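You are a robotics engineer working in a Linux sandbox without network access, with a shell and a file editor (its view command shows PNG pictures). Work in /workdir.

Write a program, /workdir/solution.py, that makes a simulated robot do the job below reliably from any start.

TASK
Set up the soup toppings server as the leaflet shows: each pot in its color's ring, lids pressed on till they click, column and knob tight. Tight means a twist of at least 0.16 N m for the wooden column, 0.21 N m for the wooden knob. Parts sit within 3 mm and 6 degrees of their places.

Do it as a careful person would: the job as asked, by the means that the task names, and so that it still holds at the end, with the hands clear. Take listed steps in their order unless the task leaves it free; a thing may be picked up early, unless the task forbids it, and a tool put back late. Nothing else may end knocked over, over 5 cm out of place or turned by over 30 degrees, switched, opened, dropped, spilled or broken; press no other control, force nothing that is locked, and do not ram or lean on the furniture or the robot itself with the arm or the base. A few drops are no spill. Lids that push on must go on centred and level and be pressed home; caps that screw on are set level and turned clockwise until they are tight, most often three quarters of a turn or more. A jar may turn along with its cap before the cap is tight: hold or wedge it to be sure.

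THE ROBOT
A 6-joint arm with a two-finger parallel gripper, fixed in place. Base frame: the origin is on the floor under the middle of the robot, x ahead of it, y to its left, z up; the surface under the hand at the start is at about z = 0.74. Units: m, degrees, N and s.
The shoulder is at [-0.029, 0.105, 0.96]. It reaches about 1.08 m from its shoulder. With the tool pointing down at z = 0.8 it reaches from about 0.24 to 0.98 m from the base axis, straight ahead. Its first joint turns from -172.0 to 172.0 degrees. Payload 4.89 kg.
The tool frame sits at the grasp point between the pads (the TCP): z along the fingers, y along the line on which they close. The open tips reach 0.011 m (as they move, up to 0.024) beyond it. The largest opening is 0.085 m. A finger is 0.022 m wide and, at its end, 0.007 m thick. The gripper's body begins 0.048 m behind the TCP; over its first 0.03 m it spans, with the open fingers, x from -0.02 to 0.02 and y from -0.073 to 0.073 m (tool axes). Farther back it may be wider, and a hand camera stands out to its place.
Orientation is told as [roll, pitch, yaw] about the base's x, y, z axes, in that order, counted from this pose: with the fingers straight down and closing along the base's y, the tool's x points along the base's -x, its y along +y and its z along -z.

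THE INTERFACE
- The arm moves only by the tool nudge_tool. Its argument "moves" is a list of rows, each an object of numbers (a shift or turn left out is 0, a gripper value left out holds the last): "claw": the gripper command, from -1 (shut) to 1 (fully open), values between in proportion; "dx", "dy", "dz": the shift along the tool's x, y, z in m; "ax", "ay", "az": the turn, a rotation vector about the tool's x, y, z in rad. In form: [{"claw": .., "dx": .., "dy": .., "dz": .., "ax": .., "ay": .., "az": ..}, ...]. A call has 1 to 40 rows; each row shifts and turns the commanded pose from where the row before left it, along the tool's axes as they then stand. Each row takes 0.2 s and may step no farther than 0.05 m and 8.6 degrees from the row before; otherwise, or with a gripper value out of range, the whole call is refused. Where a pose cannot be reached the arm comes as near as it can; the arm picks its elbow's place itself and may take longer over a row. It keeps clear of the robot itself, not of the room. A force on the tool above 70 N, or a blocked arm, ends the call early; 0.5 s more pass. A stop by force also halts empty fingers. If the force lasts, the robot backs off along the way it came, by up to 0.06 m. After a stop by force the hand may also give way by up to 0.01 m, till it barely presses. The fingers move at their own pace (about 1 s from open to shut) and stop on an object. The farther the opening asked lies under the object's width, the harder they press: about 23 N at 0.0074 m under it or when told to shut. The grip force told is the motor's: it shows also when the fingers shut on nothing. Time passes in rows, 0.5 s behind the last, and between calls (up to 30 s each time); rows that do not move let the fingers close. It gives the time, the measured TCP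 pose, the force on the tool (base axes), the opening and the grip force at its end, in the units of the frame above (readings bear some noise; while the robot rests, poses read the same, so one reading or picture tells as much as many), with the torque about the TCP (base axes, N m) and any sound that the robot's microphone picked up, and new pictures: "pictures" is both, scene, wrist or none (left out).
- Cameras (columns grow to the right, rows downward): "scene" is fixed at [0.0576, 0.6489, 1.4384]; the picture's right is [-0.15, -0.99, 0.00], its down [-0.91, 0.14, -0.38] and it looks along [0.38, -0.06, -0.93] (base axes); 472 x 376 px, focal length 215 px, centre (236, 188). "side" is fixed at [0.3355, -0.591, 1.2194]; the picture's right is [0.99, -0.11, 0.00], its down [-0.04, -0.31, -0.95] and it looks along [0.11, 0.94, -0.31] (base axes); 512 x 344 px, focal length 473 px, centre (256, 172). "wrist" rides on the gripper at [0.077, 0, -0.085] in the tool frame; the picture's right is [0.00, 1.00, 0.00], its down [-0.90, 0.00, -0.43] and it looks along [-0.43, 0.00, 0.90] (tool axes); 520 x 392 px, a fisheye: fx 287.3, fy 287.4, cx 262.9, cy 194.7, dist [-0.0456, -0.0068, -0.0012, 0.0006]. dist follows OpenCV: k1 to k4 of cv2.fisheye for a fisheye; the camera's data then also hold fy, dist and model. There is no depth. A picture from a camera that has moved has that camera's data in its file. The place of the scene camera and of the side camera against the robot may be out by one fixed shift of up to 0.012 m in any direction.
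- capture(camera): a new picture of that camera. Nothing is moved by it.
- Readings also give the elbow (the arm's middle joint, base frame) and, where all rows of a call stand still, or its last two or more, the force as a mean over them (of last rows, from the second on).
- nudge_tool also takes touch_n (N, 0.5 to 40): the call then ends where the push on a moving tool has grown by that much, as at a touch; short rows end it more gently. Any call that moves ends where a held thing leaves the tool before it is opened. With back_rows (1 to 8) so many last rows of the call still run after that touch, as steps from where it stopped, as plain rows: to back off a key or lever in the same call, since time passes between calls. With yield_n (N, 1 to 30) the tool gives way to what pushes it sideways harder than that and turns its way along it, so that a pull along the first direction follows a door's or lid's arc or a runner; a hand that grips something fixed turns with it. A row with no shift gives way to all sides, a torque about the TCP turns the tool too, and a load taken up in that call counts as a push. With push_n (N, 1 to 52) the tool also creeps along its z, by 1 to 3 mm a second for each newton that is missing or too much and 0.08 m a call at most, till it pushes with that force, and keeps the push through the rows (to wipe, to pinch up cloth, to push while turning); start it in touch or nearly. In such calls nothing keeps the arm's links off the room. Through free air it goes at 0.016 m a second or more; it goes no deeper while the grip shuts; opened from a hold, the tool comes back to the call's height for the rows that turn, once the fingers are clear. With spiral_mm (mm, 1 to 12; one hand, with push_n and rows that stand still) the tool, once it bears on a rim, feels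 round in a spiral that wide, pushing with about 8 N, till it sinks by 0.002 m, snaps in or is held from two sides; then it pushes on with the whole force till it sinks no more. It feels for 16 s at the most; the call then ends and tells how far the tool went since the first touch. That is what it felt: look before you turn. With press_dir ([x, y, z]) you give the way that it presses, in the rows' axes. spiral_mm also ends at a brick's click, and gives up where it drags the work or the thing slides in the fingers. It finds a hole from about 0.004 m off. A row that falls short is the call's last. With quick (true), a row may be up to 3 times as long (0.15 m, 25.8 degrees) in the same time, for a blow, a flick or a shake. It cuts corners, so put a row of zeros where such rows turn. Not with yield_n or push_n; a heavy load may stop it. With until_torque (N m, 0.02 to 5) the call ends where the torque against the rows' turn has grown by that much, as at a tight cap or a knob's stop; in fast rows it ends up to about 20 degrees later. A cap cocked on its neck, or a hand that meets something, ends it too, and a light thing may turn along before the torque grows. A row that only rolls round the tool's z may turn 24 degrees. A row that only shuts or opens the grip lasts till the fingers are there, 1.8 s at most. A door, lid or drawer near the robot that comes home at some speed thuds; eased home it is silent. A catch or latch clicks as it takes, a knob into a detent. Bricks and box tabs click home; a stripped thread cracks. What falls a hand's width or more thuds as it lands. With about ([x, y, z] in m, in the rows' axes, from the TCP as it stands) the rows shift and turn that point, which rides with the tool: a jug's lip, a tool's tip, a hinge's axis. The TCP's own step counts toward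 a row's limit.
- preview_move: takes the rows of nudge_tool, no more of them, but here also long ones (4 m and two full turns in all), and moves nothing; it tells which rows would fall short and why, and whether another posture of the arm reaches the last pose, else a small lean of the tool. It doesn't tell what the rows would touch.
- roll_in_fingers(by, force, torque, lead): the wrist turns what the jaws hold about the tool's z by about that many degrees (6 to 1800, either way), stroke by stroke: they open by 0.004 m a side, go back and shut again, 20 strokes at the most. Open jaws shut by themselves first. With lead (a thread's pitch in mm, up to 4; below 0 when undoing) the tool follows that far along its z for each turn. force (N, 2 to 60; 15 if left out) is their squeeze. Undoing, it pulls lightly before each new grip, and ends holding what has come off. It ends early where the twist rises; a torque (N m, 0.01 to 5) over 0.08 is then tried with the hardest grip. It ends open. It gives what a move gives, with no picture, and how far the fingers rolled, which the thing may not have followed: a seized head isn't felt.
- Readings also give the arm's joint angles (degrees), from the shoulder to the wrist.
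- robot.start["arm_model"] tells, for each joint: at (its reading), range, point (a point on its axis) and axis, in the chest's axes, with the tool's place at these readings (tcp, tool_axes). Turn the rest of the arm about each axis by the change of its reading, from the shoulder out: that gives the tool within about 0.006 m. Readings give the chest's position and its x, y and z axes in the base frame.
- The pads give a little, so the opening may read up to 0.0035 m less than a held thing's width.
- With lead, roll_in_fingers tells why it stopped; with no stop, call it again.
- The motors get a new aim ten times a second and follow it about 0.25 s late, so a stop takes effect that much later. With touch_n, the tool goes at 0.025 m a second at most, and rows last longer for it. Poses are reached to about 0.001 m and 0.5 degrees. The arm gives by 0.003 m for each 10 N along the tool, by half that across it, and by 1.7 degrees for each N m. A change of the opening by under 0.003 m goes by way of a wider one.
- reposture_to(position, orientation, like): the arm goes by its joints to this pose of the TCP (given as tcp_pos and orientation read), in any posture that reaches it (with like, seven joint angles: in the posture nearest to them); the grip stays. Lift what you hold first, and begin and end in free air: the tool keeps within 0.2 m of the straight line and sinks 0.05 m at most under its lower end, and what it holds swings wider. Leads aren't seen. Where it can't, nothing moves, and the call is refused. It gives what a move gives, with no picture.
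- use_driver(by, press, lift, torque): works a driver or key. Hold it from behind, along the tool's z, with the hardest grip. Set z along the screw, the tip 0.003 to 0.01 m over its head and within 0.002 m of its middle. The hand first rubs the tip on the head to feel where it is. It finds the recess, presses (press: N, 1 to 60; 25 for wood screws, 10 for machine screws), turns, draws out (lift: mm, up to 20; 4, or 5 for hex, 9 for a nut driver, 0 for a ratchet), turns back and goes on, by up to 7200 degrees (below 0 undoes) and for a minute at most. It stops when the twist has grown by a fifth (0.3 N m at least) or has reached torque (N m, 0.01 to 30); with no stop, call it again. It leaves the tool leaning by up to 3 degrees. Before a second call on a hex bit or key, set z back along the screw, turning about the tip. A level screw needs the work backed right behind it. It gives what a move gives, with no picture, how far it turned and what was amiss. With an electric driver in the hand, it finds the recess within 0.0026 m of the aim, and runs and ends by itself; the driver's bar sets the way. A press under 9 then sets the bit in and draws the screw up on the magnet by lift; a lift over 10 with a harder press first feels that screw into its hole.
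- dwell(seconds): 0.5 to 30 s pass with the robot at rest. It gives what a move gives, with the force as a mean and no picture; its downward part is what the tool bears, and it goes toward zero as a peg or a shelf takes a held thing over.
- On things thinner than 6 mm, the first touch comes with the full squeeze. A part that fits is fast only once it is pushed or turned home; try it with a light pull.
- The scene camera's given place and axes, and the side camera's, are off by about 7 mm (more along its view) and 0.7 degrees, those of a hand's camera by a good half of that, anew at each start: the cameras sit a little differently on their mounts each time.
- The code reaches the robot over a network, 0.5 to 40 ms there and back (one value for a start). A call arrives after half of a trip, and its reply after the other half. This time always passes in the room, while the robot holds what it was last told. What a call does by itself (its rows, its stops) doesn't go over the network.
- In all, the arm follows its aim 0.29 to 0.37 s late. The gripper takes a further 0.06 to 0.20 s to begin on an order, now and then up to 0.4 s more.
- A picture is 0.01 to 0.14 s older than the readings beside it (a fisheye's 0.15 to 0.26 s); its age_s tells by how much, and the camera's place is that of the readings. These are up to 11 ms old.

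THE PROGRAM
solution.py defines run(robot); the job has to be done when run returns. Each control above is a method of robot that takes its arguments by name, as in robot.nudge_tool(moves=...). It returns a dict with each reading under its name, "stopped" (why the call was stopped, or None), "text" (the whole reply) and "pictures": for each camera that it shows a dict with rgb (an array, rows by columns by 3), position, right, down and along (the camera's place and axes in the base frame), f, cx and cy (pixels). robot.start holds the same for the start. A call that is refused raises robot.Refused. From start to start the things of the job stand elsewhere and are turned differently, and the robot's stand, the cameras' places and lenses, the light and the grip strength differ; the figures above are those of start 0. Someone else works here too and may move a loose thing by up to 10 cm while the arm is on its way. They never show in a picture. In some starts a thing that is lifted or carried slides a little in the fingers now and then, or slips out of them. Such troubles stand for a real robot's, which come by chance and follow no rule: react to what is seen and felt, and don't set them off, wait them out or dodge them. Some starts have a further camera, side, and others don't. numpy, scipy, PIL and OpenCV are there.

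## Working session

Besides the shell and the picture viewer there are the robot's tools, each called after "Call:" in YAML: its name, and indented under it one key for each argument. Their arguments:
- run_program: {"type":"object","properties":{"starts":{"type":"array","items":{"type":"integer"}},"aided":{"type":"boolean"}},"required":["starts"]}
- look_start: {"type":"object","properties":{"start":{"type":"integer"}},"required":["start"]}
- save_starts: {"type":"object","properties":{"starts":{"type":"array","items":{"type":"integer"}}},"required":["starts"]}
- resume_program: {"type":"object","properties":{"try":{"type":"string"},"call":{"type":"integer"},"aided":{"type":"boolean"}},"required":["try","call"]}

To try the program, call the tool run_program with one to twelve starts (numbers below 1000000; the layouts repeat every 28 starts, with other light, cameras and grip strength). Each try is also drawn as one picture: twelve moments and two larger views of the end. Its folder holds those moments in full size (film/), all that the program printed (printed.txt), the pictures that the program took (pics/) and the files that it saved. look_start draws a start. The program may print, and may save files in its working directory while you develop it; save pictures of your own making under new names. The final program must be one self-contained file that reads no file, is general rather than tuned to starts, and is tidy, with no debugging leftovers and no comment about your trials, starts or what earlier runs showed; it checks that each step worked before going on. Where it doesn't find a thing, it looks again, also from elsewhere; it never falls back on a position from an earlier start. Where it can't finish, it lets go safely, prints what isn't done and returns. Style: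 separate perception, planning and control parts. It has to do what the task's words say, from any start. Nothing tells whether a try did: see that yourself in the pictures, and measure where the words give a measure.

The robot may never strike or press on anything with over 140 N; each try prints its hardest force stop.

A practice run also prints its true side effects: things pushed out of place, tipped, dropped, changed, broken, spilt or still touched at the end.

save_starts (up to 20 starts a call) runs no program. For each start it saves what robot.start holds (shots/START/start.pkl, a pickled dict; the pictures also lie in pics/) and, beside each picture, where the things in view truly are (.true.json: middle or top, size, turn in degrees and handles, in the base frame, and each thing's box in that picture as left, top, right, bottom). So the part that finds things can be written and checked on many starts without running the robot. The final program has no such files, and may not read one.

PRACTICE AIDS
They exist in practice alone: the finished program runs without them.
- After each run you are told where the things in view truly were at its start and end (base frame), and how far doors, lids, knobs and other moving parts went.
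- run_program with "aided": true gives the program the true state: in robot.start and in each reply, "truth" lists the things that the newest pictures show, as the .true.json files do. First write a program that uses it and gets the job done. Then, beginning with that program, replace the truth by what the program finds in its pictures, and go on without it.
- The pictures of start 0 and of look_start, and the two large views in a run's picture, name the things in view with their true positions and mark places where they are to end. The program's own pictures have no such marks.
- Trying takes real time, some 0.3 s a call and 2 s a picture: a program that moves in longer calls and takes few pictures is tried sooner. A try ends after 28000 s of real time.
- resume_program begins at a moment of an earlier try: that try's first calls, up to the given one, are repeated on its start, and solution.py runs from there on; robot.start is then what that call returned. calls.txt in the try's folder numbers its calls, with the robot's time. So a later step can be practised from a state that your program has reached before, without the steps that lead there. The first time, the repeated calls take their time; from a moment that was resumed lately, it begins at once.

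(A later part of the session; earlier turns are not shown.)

```bash
cd /workdir; cat dbg.sh build.sh var.sh; cat dbg_head.py; cat dev.py; cat t_a3.py
```

```text
#!/bin/bash
cd /workdir; ./build.sh; cat sol.py dbg_head.py > solution.py; python3 -m py_compile solution.py
#!/bin/bash
# plain build: drops the print("UPPERCASE", ...) development lines
cd /workdir; cat src/[a-z]_*.py > sol.py; grep -vE '^\s*print\("[A-Z]+", ' sol.py > solution.py; python3 -m py_compile solution.py
#!/bin/bash
# usage: var.sh "NEAR=0.17; LIDS=6; RATE=dict(pot=.5,lid=.5,column=1,dish=1,knob=1,spoon=1)"
cd /workdir; ./dbg.sh; echo "$1" >> solution.py
cat variant.py >> solution.py; python3 -m py_compile solution.py


# ---- development wrapper
import pickle, time, traceback
class LogRobot:
    def __init__(s,r): s.r=r; s.start=r.start; s.Refused=r.Refused; s.n=0; s.f=open('trace.txt','w'); s.pics=0; s.truth={}; s.t0=time.time()
    def __getattr__(s,name):
        def f(**kw):
            import sys
            d=getattr(s.r,name)(**kw); s.n+=1
            fr=sys._getframe(1); st=[]
            while fr and fr.f_code.co_name not in ('run','_run'):
                st.append(fr.f_code.co_name); fr=fr.f_back
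            st=[x for x in st if x not in('call','run_rows','<lambda>','<listcomp>')][:4][::-1]
            o={k:v for k,v in kw.items() if k not in('moves','pictures')}
            if d.get('pictures'):
                s.pics+=1
                for t in (d.get('truth') or {}).get('things',[]) if isinstance(d.get('truth'),dict) else d.get('truth') or []: s.truth[t['name']]=t
            print(f"#{s.n} t{d['t']} W{time.time()-s.t0:.0f} {'>'.join(st)} r{len(kw.get('moves',[]))} {o if o else ''} {d['tcp_pos']} {d['orientation']} F{d.get('mean force',d['force'])} T{d['ft_torque']} w{d['gripper_width']}",'PIC' if d.get('pictures') else '',(d['stopped'] or '').split(';')[0].replace('the force on the tool changed by as much as was asked','touch'),d.get('heard') or '',file=s.f,flush=True)
            return d
        return f
import builtins
def print(*a,**k):
    if 'file' in k: return builtins.print(*a,**k)
    builtins.print('   >>',*a,file=ROBOT.f,flush=True)
    if not (isinstance(a[0],str) and a[0].isupper()) and not str(a[0]).startswith('Done') and not ('RATE' in globals() and 'slipped' in a[0]): builtins.print(f'#{ROBOT.n}',*a)
def dump(name,*things):
    import zlib
    def pack(x):
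        if isinstance(x,View): return ('view',cv2.imencode('.png',x.rgb)[1],{k:v for k,v in x.__dict__.items() if k not in('rgb','image','free')})
        if isinstance(x,Part): return ('part',{k:pack(v) for k,v in x.__dict__.items()})
        if isinstance(x,Scene): return ('scene',x.server,x.leaflet,[pack(dataclasses.replace(p,views=[])) for p in x.parts],x.holders,x.clearings,x.table_top)
        if isinstance(x,list): return [pack(y) for y in x]
        return x
    pickle.dump([pack(t) for t in things],open(f'd{ROBOT.n:04d}_{name}.pkl','wb'))
_examine=examine
def examine(part,views,scene):
    dump('examine',part,views,scene); s=_examine(part,views,scene)
    print('EXAMINE',part.name,np.round(place_of(part.pose),4),'NONE' if s is None else f'{np.round((place_of(s.pose)-place_of(part.pose))*1000,1)} {"P"*part.perched} t{tilt_of(s.pose):.0f} m{s.match:.2f}')
    return s
_measure_hold=measure_hold
def measure_hold(part,hold,view):
    dump('hold',part,hold,view); h=_measure_hold(part,hold,view)
    print('HOLD',part.name,np.round((place_of(h)-place_of(hold))*1000,1),f'{angle_between(h[:3,2],hold[:3,2]):.1f}')
    return h
TRUE=[None]
_msh=measure_spoon_hold
def measure_spoon_hold(hold,views):
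    dump('spoonhold',hold,views,TRUE[0]); h,s=_msh(hold,views[-3:])
    print('SPOONHOLD',views[-1].opening,np.round((place_of(h)-place_of(hold))*1000,1))
    if TRUE[0] is not None:
        e=views[-1].tool[:3,:3]@(place_of(h)-place_of(TRUE[0])); print('SPOONERR',np.round(e*1000,1))
        if np.hypot(*e[:2])>0.010: print('Rescued',np.round(e*1000,1)); return TRUE[0],None
    return h,s
_detect=detect
def detect(kind,views,plan,scene,count):
    if kind=='pot' or len(scene.parts)>=17 and kind!='knob' or any(p.placed for p in scene.parts): dump('detect_'+kind,views,scene,None)
    f=_detect(kind,views,plan,scene,count)
    print('DETECT',kind,count,[f'{np.round(place_of(p.pose),3)} t{tilt_of(p.pose):.0f} m{p.match:.2f}' for p in f])
    return f
_whereabouts=whereabouts
def whereabouts(part,views,plan,scene):
    dump('where_'+part.kind,views,scene,[p is part for p in scene.parts].index(True),plan.xy.mean((0,1)),ROBOT.truth)
    f=_whereabouts(part,views,plan,scene)
    print('WHERE',part.name,[f'{np.round(p.middle,3)} t{tilt_of(p.pose):.0f} m{p.match:.2f}' for p in f])
    return f
_perches=perches
def perches(part,views,centre,scene):
    f=_perches(part,views,centre,scene)
    print('PERCHES',part.name,[f'{np.round(p.middle,3)} t{tilt_of(p.pose):.0f} m{p.match:.2f}' for p in f])
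    return f
_measure_seated=measure_seated
def measure_seated(part,seat,views,others,**k):
    dump('seated',part,seat,views); return _measure_seated(part,seat,views,others,**k)
_choose=Planner.choose_grip
def _choose_grip(self,part,seat,present,shunned=(),purpose='seat'):
    import sys
    g=_choose(self,part,seat,present,shunned,purpose)
    if sys._getframe(1).f_code.co_name=='take': print('GRIP',part.name,purpose,g and f'cost {g.cost:.1f} pitch {angle_between(g.tool[:3,2],-UP):.0f} open {g.opening:.3f} turn {yaw_of(g.turn):.0f}')
    return g
Planner.choose_grip=_choose_grip
_run=run
def run(robot):
    global ROBOT
    ROBOT=LogRobot(robot)
    try: _run(ROBOT)
    except Exception: builtins.print(traceback.format_exc()[-1200:])
    builtins.print(f'calls {ROBOT.n} pics {ROBOT.pics} cpu {time.process_time():.0f} wall {time.time()-ROBOT.t0:.0f} mem {__import__('resource').getrusage(0).ru_maxrss//1024}')
DUMP=dump
from sol import *
import pickle, json, glob
from mont import mont
R0=np.diag([-1.,1,-1])
def toolpose(r): return frame(r['tcp_pos'],Rotation.from_euler('xyz',r['orientation'],degrees=True).as_matrix()@R0)
def mkview(r,mount=None): return View(r['pictures']['wrist'],toolpose(r),r['gripper_width'],mount)
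def overlay(view,items,scale=3,size=None,others=(),centre=None):
    im=cv2.resize(view.rgb[:,:,::-1],None,fx=scale,fy=scale,interpolation=cv2.INTER_CUBIC)
    allp=[]
    for body,pose in items:
        p,_=visible_edges(body,pose,view,others,0.002)
        uv=(view.project(p)+0.5)*scale-0.5; allp.append(uv)
        for u in uv: cv2.circle(im,(int(u[0]*16),int(u[1]*16)),10,(255,255,0),-1,cv2.LINE_AA,4)
    if size:
        allp=np.concatenate(allp)
        c=(allp.min(0)+allp.max(0))/2 if len(allp) else (view.project(place_of(items[0][1]))*scale)
        if centre is not None: c=view.project(np.array(centre,float))*scale
        M=np.float32([[1,0,int(size/2-c[0])],[0,1,int(size/2-c[1])]])
        im=cv2.warpAffine(im,M,(size,size))
    return im
def fit_dims(make,x0,views,sig,blurs=(2,1.5,1,0.7,0.7),**kw):
    """make(x)->(body,pose). dims through numeric derivative of unfiltered edge points"""
    x=np.array(x0,float);sig=np.array(sig,float)
    for blur in blurs:
        N=np.diag(1/sig**2);data=[]
        body,pose=make(x)
        for v in views:
            p,t=visible_edges(body,pose,v,(),0.0015)
            if len(p)<4: continue
            pr=EdgeProbe(v,p,t,np.ceil(2.5*blur+1),kw.get('contrast',10))
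            def allpts(b,po):
                return np.concatenate([apply(po@l,s.edges(apply(inverse(po@l),v.eye),0.0015)[0]) for s,l in b if s.rims or s.sides])
            from scipy.spatial import cKDTree
            J=[]
            for i in range(len(x)):
                y=x.copy();y[i]+=1e-3;q=allpts(*make(y));_,j=cKDTree(q).query(p)
                J.append(np.clip(np.sum((q[j]-p)*pr.gain,1)/1e-3,-10,10))
            data.append((pr,np.array(J).T))
        ch=np.zeros(len(x))
        for _ in range(15):
            A=N.copy();b=-(x-x0)/sig**2
            for pr,J in data:
                t,w=pr.pull(J@ch,blur);A+=(J.T*w)@J/2;b+=(J.T*w)@t/2
            ch=np.linalg.solve(A,b)
        x=x+ch
    return x,np.sqrt(np.diag(np.linalg.inv(A)))
def truth(s):
    th={}
    for c in ['scene','side','wrist']:
        for t in json.load(open(f'shots/{s%28}/pics/000_{c}.true.json'))['things']: th[(t['name'],tuple(t['centre']))]=t
    return list(th.values())
SURV=[1,2,3,4,5,6,7,8,9,10,11,12,15,16,19,21]
def survey(s,mount=None):
    log=pickle.load(open(glob.glob(f'runs/01[12]_start{s}/log.pkl')[0],'rb'))
    return [mkview(d,mount) for n,k,d in log if d.get('pictures')]
def tpose(t):
    return shift(*t['centre'])@turn('z',t['yaw'])
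def tserver(s):
    t=[t for t in truth(s) if 'server' in t['name']][0]
    return shift(*t['centre'][:2],.762)@turn('z',t['yaw'])
def mstr(m): return f"{np.round(m[:3,3]*1000,1)} {np.round(np.degrees(Rotation.from_matrix(m[:3,:3]).as_rotvec()),2)}"
np.set_printoptions(suppress=True,linewidth=200,precision=4)
def unpack(x):
    if isinstance(x,list): return [unpack(y) for y in x]
    if isinstance(x,tuple) and x and isinstance(x[0],str):
        if x[0]=='view':
            v=View.__new__(View);v.__dict__.update(x[2]);v.rgb=cv2.imdecode(x[1],1);v.image=cv2.GaussianBlur(v.rgb.astype(np.float32),(0,0),0.6);return v
        if x[0]=='part': return Part(**{k:unpack(v) for k,v in x[1].items()})
        if x[0]=='scene': return Scene(x[1],x[2],unpack(x[3]),*x[4:])
    return x
def load(pattern):
    return unpack(pickle.load(open(sorted(glob.glob(pattern))[0],'rb')))
from t_y1 import *
import sol,collections
seen=set()
for name in sorted(glob.glob('cache/*.pkl')):
    s=int(name.split('start')[1][:-4])
    if s in seen or s>=28: continue
    seen.add(s)
    f,top,parts=pickle.load(open(name,'rb')); raw=pickle.load(open(f,'rb')); sc=unpack(raw[1]); sc.table_top=top
    start=pickle.load(open(f'shots/{s}/start.pkl','rb')); K=Kinematics(start)
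    sp=[Part(k,p,in_holder=h) for k,p,m,h in parts if k=='spoon']
    for p in sp:
        t=min((t for t in truth(s) if 'spoon' in t['name']),key=lambda t:flat_distance(t['centre'],p.middle)); p.pose=frame(place_of(p.pose))@turn('z',t['yaw'])
    sc.parts=[Part('pot',sc.server@r) for r in RING_PLACES]+[Part('lid',raised(sc.server@r,LID_SEAT)) for r in RING_PLACES]+[Part(k,raised(sc.server,z)) for k,z in STACK_SEATS.items()]+sp
    pl=Planner(K,sc); out=[]
    for so in SOCKET_PLACES:
        gs=[(pl.choose_grip(p,sc.server@so,toolpose(start)),p) for p in sp if not p.placed]
        g,p=min(gs,key=lambda x:x[0].cost if x[0] else 1e9)
        if not g: out.append('NONE'); continue
        h=inverse(g.tool); tool=sc.server@so@g.turn@g.tool
        out.append(f'c{g.cost:4.1f} p{np.degrees(np.arcsin(h[0,2])):3.0f} turn{yaw_of(g.turn):4.0f} gap{pl.clearance([tool],0.016,p)[0]*1000:4.1f}')
        sc.vacate(p); p.pose=sc.server@so; p.placed=True
    print(s,*out,sep=' | ')
```

```bash
cd /workdir; sed -n 1,420p src/e_find.py
```

```text
# ======================================================================================
# Perception: finding and measuring the things
# ======================================================================================

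def ramp(values, low, high):
    return np.clip((values - low) / (high - low), 0, 1)


def to_hsv(rgb):
    """Hue in degrees, saturation and value from 0 to 1."""
    flat = np.asarray(rgb, np.float32).reshape(-1, 1, 3) / 255
    return np.moveaxis(cv2.cvtColor(flat, cv2.COLOR_RGB2HSV).reshape(np.shape(rgb)), -1, 0)


def chroma(rgb):
    """The colour without its brightness."""
    levels = np.log(rgb + 8)
    return levels - levels.mean(axis=-1, keepdims=True)


def paleness(rgb):
    _, saturation, value = to_hsv(rgb)
    return ramp(saturation, 0.36, 0.22) * ramp(value, 0.15, 0.3)


def tint(rgb, colour):
    """How much each pixel has the colour's hue."""
    hue, saturation, _ = to_hsv(rgb)
    width = {"yellow": 10, "orange": 9, "red": 12}.get(colour, 30)
    return np.exp(-0.5 * (wrap(hue - HUES[colour]) / width) ** 2) * ramp(saturation, 0.12, 0.4)


def wood_colour(view):
    rgb = view.image[::5, ::5][view.free[::5, ::5] > 0]
    hue, saturation, value = to_hsv(rgb)
    wood = (hue > 10) & (hue < 45) & (saturation > 0.3) & (saturation < 0.75) & (value > 0.2)
    return np.median(rgb[wood] if wood.sum() > 20 else rgb, axis=0)


def relative_levels(view):
    """The logarithm of each pixel's colour over that of the table's wood."""
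    return np.log((view.image + 8) / (wood_colour(view) + 8)).astype(np.float32)


def vividness(view):
    hue, _, value = to_hsv(view.image)
    white = paleness(view.image) * ramp(value, 0.45, 0.65) * ramp(np.abs(wrap(hue - HUES["purple"])), 60, 90)
    apart = np.linalg.norm(chroma(view.image) - chroma(wood_colour(view)), axis=2)
    return ramp(apart, 0.12, 0.35) * (1 - white)


def plainness(view):
    return paleness(view.image)


def whiteness(view):
    return relative_levels(view)[..., 2]


def darkness(view):
    """How much darker each pixel is than the wood round it."""
    grey = np.array([0.3, 0.59, 0.11])
    around = np.minimum(cv2.medianBlur((view.rgb @ grey).astype(np.uint8), 51), 1.15 * wood_colour(view) @ grey)
    return ramp(np.log((around + 8) / (view.image @ grey + 8)), 0.05, 0.6)


def dark_wood(view):
    """How much each pixel is both darker and redder than the wood round it; a shadow is only darker."""
    red, green, _ = cv2.split(cv2.GaussianBlur(view.image, (0, 0), 1.0) + 4)
    ratio = np.clip(300 * np.log(red / green), 0, 255).astype(np.uint8)
    return np.sqrt(darkness(view) * ramp((ratio.astype(float) - cv2.medianBlur(ratio, 51)) / 300, 0.01, 0.11))


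def greyness(view):
    """How much less coloured each pixel is than the wood round it."""
    saturation = to_hsv(view.image)[1]
    return ramp(cv2.medianBlur((255 * saturation).astype(np.uint8), 51) / 255 - saturation, 0.05, 0.3)


@functools.lru_cache(maxsize=32)
def woodiness(view):
    apart = np.linalg.norm(chroma(view.image) - chroma(wood_colour(view)), axis=2)
    return ramp(relative_levels(view).mean(axis=2), -0.9, -0.6) * ramp(apart, 0.4, 0.25)


def edge_directions(image, faint):
    """At each pixel, the cosine and sine of twice the edge normal's direction; they shrink where the edge is faint."""
    gx, gy = cv2.Sobel(image, -1, 1, 0, scale=1 / 8), cv2.Sobel(image, -1, 0, 1, scale=1 / 8)
    xx, yy, xy = (np.einsum("ijk,ijk->ij", a, b) for a, b in ((gx, gx), (gy, gy), (gx, gy)))
    return np.dstack([xx - yy, 2 * xy]) / (xx + yy + faint ** 2)[..., None]


class Plan:
    """A square grid on the table, onto which pictures are laid as if seen from above."""

    COARSE = 8

    def __init__(self, centre, half, cell=0.0025):
        self.cell = cell
        count = int(np.ceil(2 * half / cell / self.COARSE))
        ticks = (np.arange(count) - (count - 1) / 2) * cell * self.COARSE
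        self.coarse = np.stack(np.meshgrid(centre[0] + ticks, centre[1] + ticks), axis=-1)
        self.xy = self.fine(self.coarse)

    def fine(self, values):
        return cv2.resize(values.astype(np.float32), None, fx=self.COARSE, fy=self.COARSE)

    def lay(self, view, image, z):
        """The image's values on the level z, and how well the view shows each cell."""
        points = np.dstack([self.coarse, np.full(self.coarse.shape[:2], z)])
        pixels = self.fine(view.project(points))
        steepness = self.fine(unit(points - view.eye)[..., 2] ** 4)
        return (cv2.remap(image.astype(np.float32), pixels, None, cv2.INTER_LINEAR),
                cv2.remap(view.free, pixels, None, cv2.INTER_NEAREST) * steepness)

    def offsets(self, radius):
        """The places (x, y, 0) of a kernel's cells."""
        size = int(radius / self.cell) + 2
        y, x = np.mgrid[-size:size + 1, -size:size + 1] * self.cell
        return np.dstack([x, y, 0 * x])

    @staticmethod
    def _filter(values, kernel):
        return cv2.filter2D(values.astype(np.float32), -1, kernel.astype(np.float32), borderType=cv2.BORDER_CONSTANT)

    def mosaic(self, views, images, z):
        """The images laid on the level z: their weighted sum and the sum of the weights."""
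        laid = [self.lay(view, image, z) for view, image in zip(views, images)]
        return sum(values * weight for values, weight in laid), sum(weight for _, weight in laid)

    def mean(self, mosaic, kernel):
        """The mosaic's mean over the kernel's area round every cell."""
        return self._filter(mosaic[0], kernel) / (self._filter(mosaic[1], kernel) + 0.03 * kernel.sum())

    def band(self, inner, outer):
        radius = np.linalg.norm(self.offsets(outer), axis=2)
        return (radius >= inner) & (radius <= outer)

    def quarters(self, inner, outer):
        x, y, _ = np.moveaxis(self.offsets(outer), 2, 0)
        return [self.band(inner, outer) & side for side in (x >= abs(y), -x >= abs(y), y >= abs(x), -y >= abs(x))]

    def circle_votes(self, views, images, z, size):
        """How much of a circle round each cell runs along edges of the pictures."""
        laid = [self.lay(view, image, z) for view, image in zip(views, images)]
        directions = sum(edge_directions(values, 0.06) * weight[..., None] for values, weight in laid)
        straight, diagonal = cv2.split(directions)
        weight = sum(weight for _, weight in laid)
        x, y, _ = np.moveaxis(self.offsets(size + self.cell), 2, 0)
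        radius, angle = np.hypot(x, y), np.arctan2(y, x)
        kernel = np.exp(-0.5 * ((radius - size) / (0.6 * self.cell)) ** 2)
        kernel /= kernel.sum()
        votes = self._filter(straight, kernel * np.cos(2 * angle)) + self._filter(diagonal, kernel * np.sin(2 * angle))
        return votes / (self._filter(weight, kernel) + 0.15)

    def peaks(self, score, apart, least, count):
        """The cells with the highest scores, best first."""
        left, found = score.copy(), []
        while len(found) < count and left.max() > least:
            found.append(np.unravel_index(np.argmax(left), left.shape))
            left[np.linalg.norm(self.xy - self.xy[found[-1]], axis=-1) < apart] = -np.inf
        return found


RING_TOPS = np.array([apply(place, circle(0.0277, 0.008)) for place in RING_PLACES])


def ring_tints(pose, view):
    """How much of each ring has its own colour in the picture."""
    points = apply(pose, RING_TOPS)
    rgb, seen = view.sample(view.project(points)), view.shows(points)
    return np.array([np.mean(tint(rgb[i], colour) * seen[i]) for i, colour in enumerate(HUES)])


def find_server(view, table):
    """The server's rough pose from one picture, with a score; (None, 0) where it does not show."""
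    plan = Plan(view.on_level(view.centre, table), 0.8, 0.004)
    pale = plan.mosaic([view], [paleness(view.image)], table + SLAB_HEIGHT)
    contrast = plan.mean(pale, plan.band(0, 0.11)) - plan.mean(pale, plan.band(0.122, 0.145))
    best = None, 0.0
    for cell in plan.peaks(contrast, 0.08, 0.15, 5):
        pose = shift(*plan.xy[cell], table + SLAB_HEIGHT)
        for step, yaws in ((0.0, range(0, 360, 6)), (0.006, (-6, 0, 6)), (0.003, (-3, 0, 3)), (0.0015, (-1, 0, 1))):
            shifts = set(itertools.product((-step, 0, step), (-step, 0, step), (0,)))
            pose = max((moved(pose, s) @ turn("z", yaw) for s in sorted(shifts) for yaw in yaws),
                       key=lambda p: ring_tints(p, view).sum())
        score = float(np.sort(ring_tints(pose, view))[:4].mean())
        if score > best[1]:
            best = pose, score
    return best


def showing(views, server):
    """The views that show most of the server."""
    return [view for view in views if view.shows(apply(server, circle(SLAB.radius))).mean() > 0.6]


def fit_server(server, views, others):
    """The server's pose fitted to the views from a rough one."""
    server = slide_search(SERVER, server, views, 0.016, step=0.002, blur=2.5, spacing=0.004, others=others)
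    return fit_edges(SERVER, server, views, (0.01, 0.01, 0, 0, 0, 3), (4, 2.5, 1.5, 1), spacing=0.004, others=others)


def calibrate(server, views):
    """The server's pose and the hand camera's mount, fitted to views from several sides."""
    server = fit_edges(SERVER, server, views, (0.01, 0.01, 0.005, 0, 0, 3), blurs=(6, 4), spacing=0.004)
    server = fit_edges(SERVER, server, views, (0.01, 0.01, 0.01, 0, 0, 3), blurs=(4, 2.5, 1.5, 1, 0.7),
                       mount_spread=(0.004, 0.5), spacing=0.003)
    return server, views[0].mount


def server_is_at(server, views, others):
    """Whether the views show the server at this pose."""
    pose = fit_edges(SERVER, server, views, (0.003, 0.003, 0, 0, 0, 1), (4, 2, 1), spacing=0.003, others=others)
    match = edge_score(SERVER, pose, views, spacing=0.003, others=others)
    print("SERVER", np.round(place_of(inverse(server) @ pose) * 1000, 1), round(wrap(yaw_of(pose) - yaw_of(server)), 2), round(match, 2))
    return match > 0.25 and np.linalg.norm(apply(pose, RING_TOPS) - apply(server, RING_TOPS), axis=2).max() < 0.003


def fit_border(views, images, pose, marks, stages):
    """The pose near the given one at which the images are highest inside a flat thing's border and lowest outside.

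    marks are points on the border, each with its inward direction. Each stage of the search has
    a step, the counts of steps along x and y, an angle and the count of turns by that angle.
    """
    def score(poses, inset):
        points = np.array([[point + side * inset * np.array(inward) for side in (1, -1)] for point, inward in marks])
        points = np.einsum("nij,pkj->npki", poses[:, :3, :3], points) + poses[:, None, None, :3, 3]
        total = count = 0
        for view, image in zip(views, images):
            pixels = view.project(points)
            values, seen = view.sample(pixels, np.float32(image)), view.sample(pixels, view.free).min(axis=2)
            seen *= view.in_picture(pixels).all(axis=2)
            total, count = total + (values[..., 0] - values[..., 1]) * seen, count + seen
        return (total / (count + 0.3)).mean(axis=1)

    for step, counts, twist, turns in stages:
        grid = itertools.product(*(range(-n, n + 1) for n in counts + (turns,)))
        twists = {k: turn("z", k * twist) for k in range(-turns, turns + 1)}
        poses = np.array([pose @ shift(i * step, j * step) @ twists[k] for i, j, k in grid])
        pose = poses[np.argmax(score(poses, step + 0.002))]
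    return pose


def find_leaflet(views, server, facing):
    """The pose of the leaflet that stands somewhere behind the server."""
    half = LEAFLET_WIDTH / 2
    marks = [(np.array([0, y, 0]), LEAFLET_SLOPE) for y in np.linspace(-0.9 * half, 0.9 * half, 8)]
    marks += [(s * LEAFLET_SLOPE + (0, side * half, 0), (0, -side, 0)) for s in (0.02, 0.05, 0.08) for side in (-1, 1)]
    images = [paleness(view.image) * ramp(whiteness(view), 0.3, 0.6) for view in views]
    guess = raised(frame(place_of(server)), -SLAB_HEIGHT) @ turn("z", facing) @ shift(0.28)
    stages = (0.02, (9, 11), 5.0, 6), (0.007, (3, 3), 1.5, 3), (0.002, (4, 4), 0.4, 4)
    return fit_border(views, images, guess, marks, stages)


def find_table_top(views, leaflet):
    """The pose of the table top's middle, with x toward its back, where the leaflet stands."""
    half = np.array([TABLE_DEPTH, TABLE_WIDTH, 0]) / 2
    marks = [(half * (side * np.array(normal) + share * np.array(course)), -side * np.array(normal))
             for normal, course in itertools.permutations([(1, 0, 0), (0, 1, 0)])
             for side in (-1, 1) for share in (-0.9, -0.7, -0.5, 0.5, 0.7, 0.9)]
    stages = (0.025, (6, 8), 3.0, 5), (0.007, (4, 4), 0.8, 4)
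    redness = [np.log(np.maximum(view.image[..., 0] - view.image[..., 1], 0) + 20) for view in views]
    return fit_border(views, redness, leaflet @ shift(-TABLE_DEPTH / 4), marks, stages)


@dataclasses.dataclass
class Look:
    """How a kind of part stands out from the table."""
    feature: object
    surface: object           # which pixels may show it, whatever lies round it
    bands: list               # height, the band that has the feature, and the bands that have not
    rim: tuple = ()           # radius and height of a clear circle
    may_lean: bool = False    # it may rest with one side on a board's edge
    lying: object = None      # its feature when it lies on its side, if it can
    may_flip: bool = False    # its outline tells when it is upside down
    contrast: float = 10.0    # the colour step that makes an edge
    match: float = 0.33       # the least share of its outline that must lie on edges


LOOKS = {
    "pot": Look(vividness, vividness, [(0.015, (0, 0.022), (0.035, 0.05)), (0.045, (0, 0.024), (0.03, 0.045))],
                (0.025, 0.0475), may_lean=True, lying=vividness),
    "lid": Look(whiteness, plainness, [(0.011, (0.019, 0.027), (0, 0.013), (0.034, 0.042))],
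                (0.029, 0.010), may_lean=True, may_flip=True, match=0.4),
    "dish": Look(whiteness, plainness, [(0.02, (0, 0.045), (0.056, 0.07))],
                 (0.05, 0.022), may_lean=True, may_flip=True, match=0.42),
    "column": Look(dark_wood, dark_wood, [(h, (0, 0.01), (0.018, 0.032)) for h in (0.015, 0.04, 0.065, 0.09)],
                   lying=dark_wood),
    "spoon": Look(dark_wood, plainness, [(h, (0, 0.007), (0.012, 0.022)) for h in (0.004, 0.012)],
                  lying=greyness, match=0.28),
    "knob": Look(dark_wood, dark_wood, [(0.01, (0, 0.009), (0.018, 0.03)), (0.03, (0, 0.013), (0.02, 0.032))],
                 (0.014, 0.036), lying=dark_wood, may_flip=True, contrast=5.0, match=0.36),
}


def free_cells(kind, views, plan, scene, without):
    """Where on the table a part of this kind may be, given the known things."""
    size = SHAPES[kind].radius
    wood = plan.mosaic(views, [woodiness(view) for view in views], scene.table)
    free = plan.mean(wood, plan.band(size + 0.004, size + 0.05)) > 0.3
    cells = np.dstack([plan.xy, np.full(free.shape, scene.table)])
    free &= (scene.leaflet_distance(cells) > 0.01) & (scene.edge_distance(cells, front=True) > 0.012)
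    for shape, pose in scene.solids(without):
        free &= np.linalg.norm(plan.xy - apply(pose, shape.height / 2 * UP)[:2], axis=2) > shape.radius + 0.006
    return free


def spot_standing(kind, views, plan, table, allowed, count):
    """Rough poses where the pictures suggest a standing part of this kind, best first."""
    look = LOOKS[kind]
    features = [look.feature(view) for view in views]
    contrasts = []
    for height, inside, *outside in look.bands:
        mosaic = plan.mosaic(views, features, table + BOARD / 2 + height)
        areas = [plan.band(*band) for band in outside] if look.rim else plan.quarters(*outside[0])
        around = np.max([plan.mean(mosaic, area) for area in areas], axis=0)
        contrasts.append(np.clip(plan.mean(mosaic, plan.band(*inside)) - around, 0, 1))
    score = (np.mean(contrasts, axis=0) + np.min(contrasts, axis=0)) / 2
    if look.rim:
        levels = [relative_levels(view) for view in views]
        radius, height = look.rim
        votes = np.max([plan.circle_votes(views, levels, table + foot + height, radius) for foot in (0, BOARD)], axis=0)
        score = np.sqrt(cv2.dilate(score, np.ones((3, 3))) * np.maximum(votes, 0))
    return [shift(*plan.xy[cell], table + BOARD / 2) for cell in plan.peaks(score * allowed, 0.03, 0.1, count)]


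def spot_lying(kind, views, plan, table, allowed, count):
    """The same for a part that lies on its side."""
    shape = SHAPES[kind]
    level = table + BOARD / 2 + shape.core[:, 0].max()
    mosaic = plan.mosaic(views, [LOOKS[kind].lying(view) for view in views], level)
    offsets = plan.offsets(np.hypot(shape.height / 2, shape.radius) + 0.015)
    stances = [lying_stance(shape, yaw) for yaw in range(0, 360, 30 if shape.stubby else 6)]
    score, best = np.zeros(allowed.shape), np.zeros(allowed.shape, int)
    for i, stance in enumerate(stances):
        gap = shape.distance(apply(inverse(stance), offsets))
        contrast = plan.mean(mosaic, gap < 0.0005) - plan.mean(mosaic, (gap > 0.004) & (gap < 0.014))
        score, best = np.maximum(score, contrast), np.where(contrast > score, i, best)
    cells = plan.peaks(score * allowed, 0.04, max(0.15, 0.5 * (score * allowed).max()), count)
    print("LYING", [(np.round(plan.xy[c], 3), round(score[c], 2)) for c in cells])
    return [shift(*plan.xy[cell], level) @ stances[best[cell]] for cell in cells]


def best_views(part, views, count=5):
    """The nearest of the views that show the part."""
    shown = [view for view in views if view.shows(part.middle, 12)]
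    return sorted(shown, key=lambda view: np.linalg.norm(view.eye - part.middle))[:count]


def neighbours(part, solids, reach=0.13):
    return [(shape, pose) for shape, pose in solids
            if flat_distance(place_of(pose), part.middle) < reach + shape.radius]


def fit_options(part, others):
    return dict(others=neighbours(part, others), contrast=LOOKS[part.kind].contrast,
                spacing=0.002 if part.shape.radius > 0.02 else 0.0012)


def blurs_for(part, views, reach=0.004):
    """Blurs, in pixels, for a fit that starts up to reach away."""
    widest = max(reach * view.focal[0] / np.linalg.norm(view.eye - part.middle) for view in views)
    return np.geomspace(np.clip(widest, 3.0, 9.0), 0.8, 5 if widest > 5 else 4)


def measure_standing(part, views, others, level_enough):
    options, blurs = fit_options(part, others), blurs_for(part, views)
    top = shift(z=part.shape.height)
    straighten = swing(part.pose[:3, 2], -UP if part.upside_down else UP)
    upright = frame(place_of(part.pose @ top), straighten @ part.pose[:3, :3]) @ inverse(top)
    levels = [fit_edges(part.body, moved(upright, dz * UP), views, (0.004, 0.004, 0.004, 0, 0, 0), blurs, **options)
              for dz in (-BOARD / 2, BOARD / 2)]
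    level, match = max(((p, edge_score(part.body, p, views, **options)) for p in levels), key=lambda item: item[1])
    best = level, match
    if LOOKS[part.kind].may_lean and 0.15 < match < level_enough:
        leaning = [level @ top @ turn("z", a) @ turn("x", 14) @ turn("z", -a) @ inverse(top) for a in range(0, 360, 45)]
        leaning = [fit_edges(part.body, pose, views, (0.008, 0.008, 0.005, 8, 8, 0), blurs[:2], **options)
                   for pose in leaning]
        for start in sorted(leaning, key=lambda p: -edge_score(part.body, p, views, **options))[:2] + [part.pose]:
            pose = fit_edges(part.body, start, views, (0.008, 0.008, 0.005, 10, 10, 0), blurs[1:], **options)
            score = edge_score(part.body, pose, views, **options)
            if 5 < lean_of(pose) < 30 and score > max(best[1], match + 0.02):
                best = pose, score
    return best


def measure_lying(part, views, others):
    options, blurs = fit_options(part, others), blurs_for(part, views)
    yaws = range(0, 360, 20) if part.shape.stubby else (0, -5, 5, 180)
    starts = [frame(part.middle) @ turn("z", yaw) @ frame(-part.middle) @ part.pose for yaw in yaws]
    starts = [slide_search(part.body, pose, views, 0.008, step=0.002, blur=2.0, **options) for pose in starts]
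    starts.sort(key=lambda pose: -edge_score(part.body, pose, views, blur=2.0, **options))
    poses = [fit_edges(part.body, pose, views, (0.008, 0.008, 0.006, 10, 10, 15), blurs, **options)
             for pose in starts[:4]]
    poses = [along(place_of(pose), pose[:3, 2]) for pose in poses]
    return max(((pose, edge_score(part.body, pose, views, **options)) for pose in poses), key=lambda fit: fit[1])


def measure_perched(part, views, others):
    options, blurs = fit_options(part, others), blurs_for(part, views)
    pose = fit_edges(part.body, part.pose, views, (0.008, 0.008, 0.008, 12, 12, 12), blurs, **options)
    pose = along(place_of(pose), pose[:3, 2])
    return pose, edge_score(part.body, pose, views, **options)


ROUGH = 0.04    # toppings look rougher than this, plain plastic does not


def roughness(pose, views, others):
    """How uneven the pot's top looks; ROUGH where the views do not show it."""
    ticks = np.arange(-0.012, 0.0121, 0.003)
    points = apply(pose, [(x, y, SHAPES["pot"].height - 0.002) for x in ticks for y in ticks])
    found = []
    for view in views:
        hidden = any(shape.hides(apply(inverse(where), points), apply(inverse(where), view.eye)).any()
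                     for shape, where in others)
        if unit(view.eye - points.mean(axis=0)) @ pose[:3, 2] > 0.25 and view.shows(points).all() and not hidden:
```

```bash
cd /workdir; cat src/h_planner.py
```

```text
# ======================================================================================
# Planning: grips, view points and routes
# ======================================================================================

FULL_OPENING = 0.085
PAD_WIDTH = 0.022
WRIST_RADIUS = 0.065
HAND_CAMERA = np.array([0.077, 0.0, -0.085])
CLEAR_SIGHT = unit([-0.30, 0.0, 0.95])      # the hand camera's line of sight that the fingers hide least
STANDOFF = 0.07                             # a grip is approached, and left, from this far along the tool
LIFT = 0.035                                # a part is first lifted straight up by this much
HOVER = 0.025                               # and is looked at this far over where it goes in
DRAG = 0.06                                 # a part that is hemmed in is drawn this far into the open
LAYINGS = ("lay", "lay by its ends")
PITCHES = np.array([0, 8, -8, 16, -16, 24, -24, 32, -32, 40, -40, 50, -50])
LYING_PITCHES = np.array([32, -32, 40, -40, 48, -48, 56, -56, 64, -64, 72, -72, 80])
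YAWS = np.arange(0, 360, 10)
TURNS = np.array([turn("z", yaw) for yaw in YAWS])


@dataclasses.dataclass
class Handling:
    """How a kind of part is held and set in its place."""
    width: float          # between the pads
    tips: float           # the fingertips' height over the part's foot
    entry: float          # how far over its seat the part meets its ring, rim, stud or socket
    play: float = 0.001   # how far off the middle it still goes in
    thread: float = 0.0   # how far over its seat its thread stops it
    tight: float = 0.0    # the twist (N m) at which it is tight
    spare: tuple = (0.014, 0.007)   # by how much the fingers may be wider than the part on their way to it
    bite: float = 0.0025  # how much deeper than its entry it must be, to be surely in
    slack: float = 0.0    # how far a long part may slide down through the fingers and still be held

    @property
    def release(self):
        return self.width + 0.007

    @property
    def lift(self):
        return LIFT + self.slack

    @property
    def hover(self):
        return self.entry + HOVER + self.slack


HANDLING = {
    "pot": Handling(0.050, 0.027, 0.010),
    "lid": Handling(0.0586, 0.0015, 0.0078),
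    "column": Handling(0.024, 0.076, 0.010, thread=0.004, tight=0.16),
    "dish": Handling(0.005, 0.0105, 0.016, spare=(0.011,)),
    "knob": Handling(0.028, 0.025, 0.012, thread=0.007, tight=0.21),
    "spoon": Handling(0.009, 0.052, 0.028, play=0.0022, spare=(0.023,), bite=0.006, slack=0.04),
}


@dataclasses.dataclass
class Grip:
    tool: np.ndarray      # the tool's pose in the part's frame
    opening: float        # on the way to the part
    turn: np.ndarray      # how the part will be turned on its seat
    cost: float


def side_grip(kind, pitch, tips, lying=False):
    """The tool's pose in the part's frame with the pads on both sides of the part, leaning by pitch from its axis."""
    width, side = HANDLING[kind].width, np.sign(pitch)
    back = shift(z=-fingertip_reach(width))
    if lying:
        # The pads' lower corner reaches past the part's axis, but not down to the table.
        past = min(width / 2 - 0.0015, 0.008)
        return tool_pose((-side * past, 0, tips + 0.006), 0, pitch) @ shift(-side * PAD_WIDTH / 2) @ back
    if kind == "spoon":
        return tool_pose(tips * UP, 0, pitch) @ back
    # Leaning pads meet a broad part near their lower corner.
    tips += 0.004 * abs(np.sin(np.radians(pitch)))
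    return tool_pose(tips * UP, 0, pitch) @ shift(side * 0.007 * min(abs(pitch) / 15, 1)) @ back


# A spoon in its socket is turned by its bowl, where the hand is clear of the dish.
BOWL_GRIPS = TURNS[YAWS % 180 == 0] @ side_grip("spoon", 0, 0.094)
BOWL_THICKNESS = 0.005


def grip_table(takes, leaves):
    """Each style of grip at every yaw: the tool's poses in the part's frame and in the frame of its next place."""
    return TURNS @ np.array(takes)[:, None], TURNS @ np.array(leaves)[:, None]


@functools.cache
def standing_grips(kind, lying=False):
    """Grips that take the part as it stands or lies, and stand it upright."""
    handling = HANDLING[kind]
    if kind == "dish":
        wall = shift(0, -0.038, handling.tips) @ POINTING_DOWN @ turn("x", -38)
        styles = [wall @ turn("z", flip) @ shift(z=-fingertip_reach(handling.width)) for flip in (0, 180)]
    else:
        styles = [side_grip(kind, pitch, handling.tips, lying) for pitch in (LYING_PITCHES if lying else PITCHES)]
    return grip_table(styles, styles)


@functools.cache
def overturning_grips(kind):
    """Grips that take an upside-down part low at its side, and set it on its edge past its tipping point
    or, if it is not flat, on its side."""
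    shape, takes, leaves = SHAPES[kind], [], []
    tips = max(shape.height - HANDLING[kind].tips - 0.012, 0.0015)
    overturn = 110 if shape.height < shape.radius else 90
    for pitch in (54, 60, 66, 72):
        take, leave = shape.overturned @ side_grip(kind, pitch, tips), tool_pose((0, 0, 0), 0, pitch - overturn)
        hull = apply(leave @ inverse(take), shape.hull)
        takes.append(take)
        leaves.append(moved(leave, (shape.radius, 0, 0) - hull[np.argmin(hull[:, 2])]))
    return grip_table(takes, leaves)


@functools.cache
def laying_grips(kind, by_ends):
    """Grips that take a lying part from about above, by its ends or anywhere along its shaft, and lay it down again."""
    shape, width = SHAPES[kind], HANDLING[kind].width
    if by_ends:
        over = tool_pose((shape.radius - 0.018, 0, shape.height / 2), 0, 90) @ shift(z=-fingertip_reach(shape.height))
        takes = [over @ turn("z", flip) @ shift(aside) for aside in (0, -0.007, 0.007) for flip in (-90, 90)]
    else:
        shaft, takes = shape.outline[np.abs(shape.outline[:, 0] - width / 2) < 0.001, 1], []
        heights = [shaft.mean()] if shape.stubby else np.arange(0.009, shaft.max() - 0.008, 0.012)
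        for height, pitch, flip in itertools.product(heights, (90, 70, 110) if shape.stubby else (90,), (0, 180)):
            past = min(width / 2 - 0.0015, 0.008) - PAD_WIDTH / 2 * abs(np.cos(np.radians(pitch)))
            takes.append(tool_pose((-past, 0, height), 0, pitch) @ shift(z=-fingertip_reach(width)) @ turn("z", flip))
    laid = shift(z=width / 2) @ lying_stance(shape, 0) @ turn("z", 180)
    return grip_table(takes, laid @ takes)


def handling_of(part, purpose):
    """How the part is handled as it now stands or lies."""
    handling = HANDLING[part.kind]
    if purpose == "lay by its ends":
        return dataclasses.replace(handling, width=part.shape.height)
    # Only the bowl of a spoon that stands has to pass between the fingers.
    return dataclasses.replace(handling, spare=(0.008,)) if part.kind == "spoon" and part.lying else handling


def grips_for(part, purpose):
    """The grips with which to "seat" the part on the server, or to "stand" or "lay" it on a clearing; or None."""
    if part.upside_down:
        return overturning_grips(part.kind) if purpose == "stand" and part.kind != "dish" else None
    if purpose in LAYINGS:
        suits = part.lying and part.shape.height > part.shape.radius and (purpose == "lay" or part.shape.stubby)
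        return laying_grips(part.kind, purpose != "lay") if suits else None
    if part.kind == "spoon" and 60 < lean_of(part.pose) < 89.5:
        return None    # its slant is not known well enough to hit a socket
    if purpose == "seat" and HANDLING[part.kind].tight:
        return None if part.lying else [poses[:1] for poses in standing_grips(part.kind)]
    return standing_grips(part.kind, part.lying)


@functools.cache
def hand_spheres(opening):
    """Spheres (x, y, z, radius) in the tool frame that outline the hand."""
    half, tip = opening / 2, fingertip_reach(opening)
    finger = [(x, half + y, tip - z, 0.0) for x in (-0.011, -0.004, 0.004, 0.011)
              for y, z in ((0, 0), (0.007, 0), (0.014, 0.007), (0.014, 0.017), (0.015, 0.027), (0, 0.013), (0, 0.026))]
    knuckle = np.array([0, half + 0.0165, tip - 0.042, 0.0135])
    top = np.array([0, 0.0495 + 0.07 * opening, -0.065 - 0.3 * opening, 0.0135])
    finger += list(np.linspace(knuckle, top, 6)) + [(0, 0.4 * half + 0.008, -0.048, 0.019), (0, 0.035, -0.08, 0.028)]
    body = [(0, 0, -0.075, 0.028), (0, 0, -0.115, 0.043), (0, 0, -0.155, 0.048), (0, 0, -0.2, 0.055),
            (0.082, 0, -0.098, 0.024), (0.055, 0, -0.117, 0.022), (-0.042, 0, -0.097, 0.02), (-0.042, 0, -0.115, 0.02)]
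    return np.concatenate([finger, np.array(finger) * (1, -1, 1, 1), body])


@functools.cache
def fingertip_touches():
    """Tool poses, upright or leaning, at which the lowest edge of the shut fingertips lies at the origin."""
    poses = []
    for pitch, roll in ((0, 0), (20, 0), (-20, 0), (40, 0), (-40, 0), (0, 20), (0, -20), (0, 35), (0, -35)):
        pose = tool_pose((0, 0, 0), 0, pitch, roll)
        hand = apply(pose, hand_spheres(0)[:, :3])
        poses.append(moved(pose, -hand[hand[:, 2] < hand[:, 2].min() + 0.001].mean(axis=0)))
    return (TURNS[::2] @ np.array(poses)[:, None]).reshape(-1, 4, 4)


class Planner:
    """Chooses tool poses and ways that the arm reaches and that keep clear of the scene."""

    MARGIN = 0.015
    OVER_LOOSE_THINGS = 0.045

    def __init__(self, kinematics, scene):
        self.kinematics, self.scene = kinematics, scene

    def clearance(self, poses, opening, part=None, hold=None, floor=0.0):
        """For each pose, how near the hand comes to anything but the part; with hold, the part is in the hand."""
        poses = np.asarray(poses)
        spheres = hand_spheres(round(opening, 3))
        if hold is not None:
            hull = apply(hold, np.r_[part.shape.hull, part.shape.core - HANDLING[part.kind].slack * UP])
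            spheres = np.r_[spheres, np.c_[hull, np.zeros(len(hull))]]
        wrist = self.kinematics.wrist(poses)
        forearm = [wrist[2] + length * unit((self.kinematics.origin - wrist[2]) * (1, 1, 0)) for length in (0.08, 0.16)]
        hand = spheres[:, :3] @ poses[:, :3, :3].transpose(0, 2, 1) + poses[:, None, :3, 3]
        points = np.concatenate([hand, np.stack([*wrist, *forearm], axis=1)], axis=1)
        radii = np.r_[spheres[:, 3], [WRIST_RADIUS] * 5]
        height = (points[..., 2] - radii - np.where(radii > 0, BOARD, 0)).min(axis=1) - self.scene.table - floor
        # The table's height is known well, so the fingertips may come much nearer to it.
        gap = height if floor else height * 10
        room = np.minimum(self.scene.leaflet_distance(points), self.scene.edge_distance(points) + WALL_GAP)
        gap = np.minimum(gap, (room - radii).min(axis=1))
        low_wrist = wrist[0][:, 2] < self.scene.table + 0.25
        for shape, where in self.scene.solids(part):
            reach = np.where(low_wrist, 0.45, 0.2) + shape.radius + shape.height
            near = np.linalg.norm(poses[:, :3, 3] - place_of(where), axis=1) < reach
            distances = shape.distance(apply(inverse(where), points[near])) - radii
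            gap[near] = np.minimum(gap[near], distances.min(axis=1, initial=np.inf))
        return gap

    def is_free(self, pose, opening):
        return self.kinematics.reaches(pose) and self.clearance([pose], opening, floor=0.03)[0] > self.MARGIN

    def _costs(self, tools, usable, part, openings, rise):
        """The cost of each tool pose at the part, with the way along the tool and straight up by rise."""
        tools, costs = tools.reshape(-1, 4, 4), np.full(usable.size, np.inf)
        ways = np.array([tools @ shift(z=-back) for back in (0, 0.012, 0.03, STANDOFF)])
        lifts = np.array([raised(tools, height) for height in (0, rise / 2, rise)])
        chosen = usable.ravel() & self.kinematics.reaches(np.r_[ways, lifts]).all(axis=0)
        if chosen.any():
            gaps = [self.clearance(poses[:, chosen].reshape(-1, 4, 4), opening, part).reshape(len(poses), -1)
                    for poses, opening in zip((ways, lifts), openings)]
            gap = np.concatenate(gaps).min(axis=0)
            lean = np.degrees(np.arccos(np.clip(-tools[chosen, 2, 2], -1, 1)))
            costs[chosen] = np.where(gap > 0.001, 8 * np.clip(1 - gap / 0.011, 0, 1) ** 2 + (lean / 20) ** 2, np.inf)
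        return costs.reshape(usable.shape)

    def _pick_costs(self, part, tools, purpose):
        """The cost of taking the part with each of these grips, for each opening of the fingers."""
        handling, picks = handling_of(part, purpose), part.pose @ tools
        usable = np.ones(tools.shape[:2], bool)
        if part.kind == "spoon":
            # Steep fingers must have the bowl flat between them.
            usable = (np.abs(tools[..., 2, 2]) < 0.87) | (YAWS % 180 == 0)
        if part.lying:
            hand = hand_spheres(round(handling.width + handling.spare[-1], 3))
            usable &= (picks[..., 2, :3] @ hand[:, :3].T).min(axis=-1) + picks[..., 2, 3] > part.lowest
        costs = [self._costs(picks, usable, part, (handling.width + spare, handling.width), handling.lift) + 1.5 * i
                 for i, spare in enumerate(handling.spare)]
        return np.array(costs) + (12 * np.abs(picks[..., 2, 1]) if part.kind != "dish" else 0)

    def choose_grip(self, part, seat, present, shunned=(), purpose="seat"):
        """The best grip that takes the part from where it is to the seat; None if there is none.

        shunned are the tool poses at which the fingers have failed to close on it.
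        """
        handling, grips, on_server = handling_of(part, purpose), grips_for(part, purpose), purpose == "seat"
        if grips is None:
            return None
        tools, leaves = grips
        picks, places, options = part.pose @ tools, seat @ leaves, self._pick_costs(part, tools, purpose)
        pick = options.min(axis=0) + np.abs(self.kinematics.roll(picks) - self.kinematics.roll(present)) / 300
        tips = (0, 0, fingertip_reach(handling.width), 1)
        for tool in shunned:
            near = np.linalg.norm((picks - tool) @ tips, axis=-1) < 0.02
            pick += 20 * (near & (np.abs(picks[..., :3, 1] @ tool[:3, 1]) > 0.85))
        place = self._costs(places, np.ones(pick.shape, bool), part, (handling.release, handling.width), handling.hover)
        if purpose in LAYINGS:
            # It is to lie so that it can be stood up from there.
            laid = [dataclasses.replace(part, pose=pose) for pose in places[0] @ inverse(tools[0, 0])]
            place += [min(self._pick_costs(p, standing_grips(part.kind, True)[0], "stand").min(), 50) for p in laid]
        elif part.kind == "spoon":
            place += 4 * ~shows_handle(np.linalg.inv(tools))
        if on_server and handling.tight:
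            place += (self.kinematics.roll(places) + self.kinematics.roll_limit) / 100
        turned = YAWS[None, :] - YAWS[:, None]
        total = pick[:, :, None] + place[:, None, :]
        total += np.abs(self.kinematics.roll(picks)[:, :, None] - self.kinematics.roll(places)[:, None, :]) / 300
        if on_server and part.kind in ("pot", "spoon"):
            total += 2.5 * (turned != 0)
        style, i, j = np.unravel_index(np.argmin(total), total.shape)
        if not np.isfinite(total[style, i, j]):
            return None
        opening = handling.width + handling.spare[np.argmin(options[:, style, i])]
        return Grip(tools[style, i], opening, leaves[style, j] @ inverse(tools[style, i]), float(total[style, i, j]))

    def choose_turn(self, part, hold, place):
        """How the held part is best turned to be stood on the place; None if the hand cannot get there."""
        handling = HANDLING[part.kind]
        tools = (place @ TURNS @ inverse(hold))[None]
        costs = self._costs(tools, np.ones((1, len(YAWS)), bool), part, (handling.release, handling.width), HOVER)[0]
        return TURNS[np.argmin(costs)] if np.isfinite(costs).any() else None

    def choose_drag(self, part, futile):
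        """A tool pose with the shut fingertips on the part, and the way along which they can draw it
        into the open; or None. futile are the ways that are no use."""
        skin, shares = apply(part.pose, part.shape.skin(0.004)), np.linspace(0, 1, 5)

        def cost(way):
            gaps = self.scene.distance(skin + shares[:, None, None] * way, part)
            far = abs(flat_distance(part.middle + way, self.kinematics.origin) - 0.58)
            tried = sum(angle_between(way, other) < 50 for other in futile)
            brink = self.scene.edge_distance(part.middle + way, front=True) < 0.08
            return (300 * np.mean(gaps == 0) - 300 * np.minimum(gaps.min(axis=1), 0.04).mean()
                    + 30 * far + 20 * tried + 100 * brink)

        ways = sorted((DRAG * heading(yaw) for yaw in YAWS[::2]), key=cost)[:4]
        # Where the hand has no room over a long part's middle, it may have over one of its ends.
        for height in (0.5,) if part.shape.stubby else (0.5, 0.85, 0.08):
            spot = apply(part.pose, height * part.shape.height * UP)
            top = skin[np.linalg.norm((skin - spot)[:, :2], axis=1) < 0.01, 2].max(initial=part.lowest)
            tools, options = shift(*spot[:2], top + 0.002) @ fingertip_touches(), []
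            for way in ways:
                costs = [self._costs(frame(share * way) @ tools, np.ones(len(tools), bool), part, (0, 0), LIFT)
                         for share in shares[::2]]
                costs = np.max(costs, axis=0) + np.abs(self.kinematics.roll(tools)) / 300
                options.append((costs.min() + cost(way), tools[np.argmin(costs)], way))
            best, tool, way = min(options, key=lambda option: option[0])
            if np.isfinite(best):
                return tool, way
        return None

    def roll_room(self, part, tool, angle):
        """By how much of the angle the hand can roll round the part from this pose, with its fingers open."""
        steps = np.linspace(0, angle, int(abs(angle) / 5) + 2)
        poses = np.array([tool @ turn("z", step) for step in steps])
        fine = np.abs(self.kinematics.roll(tool) + steps) <= self.kinematics.roll_limit
        fine &= self.clearance(poses, HANDLING[part.kind].release, part) > 0.002
        return float(steps[max(np.cumprod(fine).sum() - 1, 0)])

    def choose_stroke(self, part, angle):
        """An upright tool pose on the part from which the hand rolls by as much of the angle as it can."""
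        tools = part.pose @ (BOWL_GRIPS if part.kind == "spoon" else standing_grips(part.kind)[0][0])
        tools = tools[self.kinematics.reaches(tools)]
        rooms = np.abs([self.roll_room(part, tool, angle) for tool in tools])
        gaps = self.clearance(tools, HANDLING[part.kind].release, part)
        return tools[np.argmax(rooms + 500 * np.minimum(gaps, 0.01))]

    def choose_clearing(self, part, purpose="stand"):
        """A free, level place within easy reach where a part can be set down; a spoon stands in an empty holder."""
        def room(pose):
            return min(flat_distance(place_of(pose), place_of(where)) - shape.radius
                       for shape, where in self.scene.solids(part) if where is not pose)

        def merit(pose):
            return min(room(pose), 0.12) - 0.3 * abs(flat_distance(place_of(pose), self.kinematics.origin) - 0.58)

        places = self.scene.holders if (part.kind, purpose) == ("spoon", "stand") else self.scene.clearings
        size = part.shape.height / 2 if purpose in LAYINGS else part.shape.radius
        return max((pose for pose in places if room(pose) > size + 0.004), key=merit,
                   default=shift(*part.middle[:2], part.lowest))

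    def viewpoint(self, point, yaw, distance, opening, pitch=0.0, roll=0.0):
        """A free tool pose from which the camera sees the point, as much like the wish as can be; or None."""
        changes = itertools.product((0, -15, 15, -30, 30, -50, 50), (0, -15, 15, -30), (0, 0.04, 0.08, 0.14))
        for aside, lean, farther in sorted(changes, key=lambda c: abs(c[0]) / 15 + abs(c[1]) / 10 + c[2] / 0.03):
            tool = tool_pose((0, 0, 0), yaw + aside, pitch + lean, roll)
            tool = moved(tool, point - apply(tool, HAND_CAMERA + (distance + farther) * CLEAR_SIGHT))
            if self.is_free(tool, opening):
                return tool
        return None

    def beside(self, tool, opening, present):
        """A free pose for a second look at what lies under the tool; or None."""
        poses = [tool @ shift(x, y, -back) for x, y in ((0, 0.07), (0, -0.07), (-0.05, 0), (0.06, 0))
                 for back in (0.04, 0.08)]
        poses[:4] = sorted(poses[:4], key=lambda pose: round(flat_distance(place_of(pose), place_of(present)), 1))
        return next((pose for pose in poses if self.is_free(pose, opening)), None)

    def easier_pose(self, pose, opening, part, hold):
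        """A free pose a little way off, where the arm is farther from its limits; or None."""
        poses = np.array([moved(pose, 0.06 * heading(yaw)) for yaw in YAWS])
        poses = poses[self.clearance(poses, opening, part, hold) > self.MARGIN]
        return max(poses, key=self.kinematics.spare, default=None)

    def route(self, start, goal, opening, part=None, hold=None):
        """The corners of a clear way from start to goal, no higher than it must be; None if there is none."""
        kinematics = self.kinematics

        def least(a, b, floor=0.0):
            poses = kinematics.line(a, b, 0.012, 8.0)
            if (kinematics.spare(poses[1:-1]) < 0.004).any():
                return -np.inf
            return self.clearance(poses, opening, part, hold, floor).min()

        ends = np.minimum(self.clearance([start, goal], opening, part, hold), self.MARGIN) - 0.002
        if flat_distance(place_of(start), place_of(goal)) < 0.1 and least(start, goal) >= ends.min():
            return [goal]
        if least(start, goal, self.OVER_LOOSE_THINGS) >= 2 * self.MARGIN:
            return [goal]
        heights = max(start[2, 3], goal[2, 3]) + np.arange(0, 0.36, 0.02)
        for needed, height in itertools.product((ends, np.minimum(ends, 0.002)), heights):
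            first, last = (kinematics.drawn_in(raised(pose, height - pose[2, 3])) for pose in (start, goal))
            if least(start, first) < needed[0] or least(last, goal) < needed[1]:
                continue
            line = kinematics.line(first, last, 0.012, 8.0)
            for bend in (0, 0.12, -0.12, -0.24):
                corners = [first, kinematics.drawn_in(line[len(line) // 2], bend), last] if bend else [first, last]
                if all(least(a, b, self.OVER_LOOSE_THINGS) >= self.MARGIN for a, b in zip(corners, corners[1:])):
                    return corners + [goal]
        return None
```

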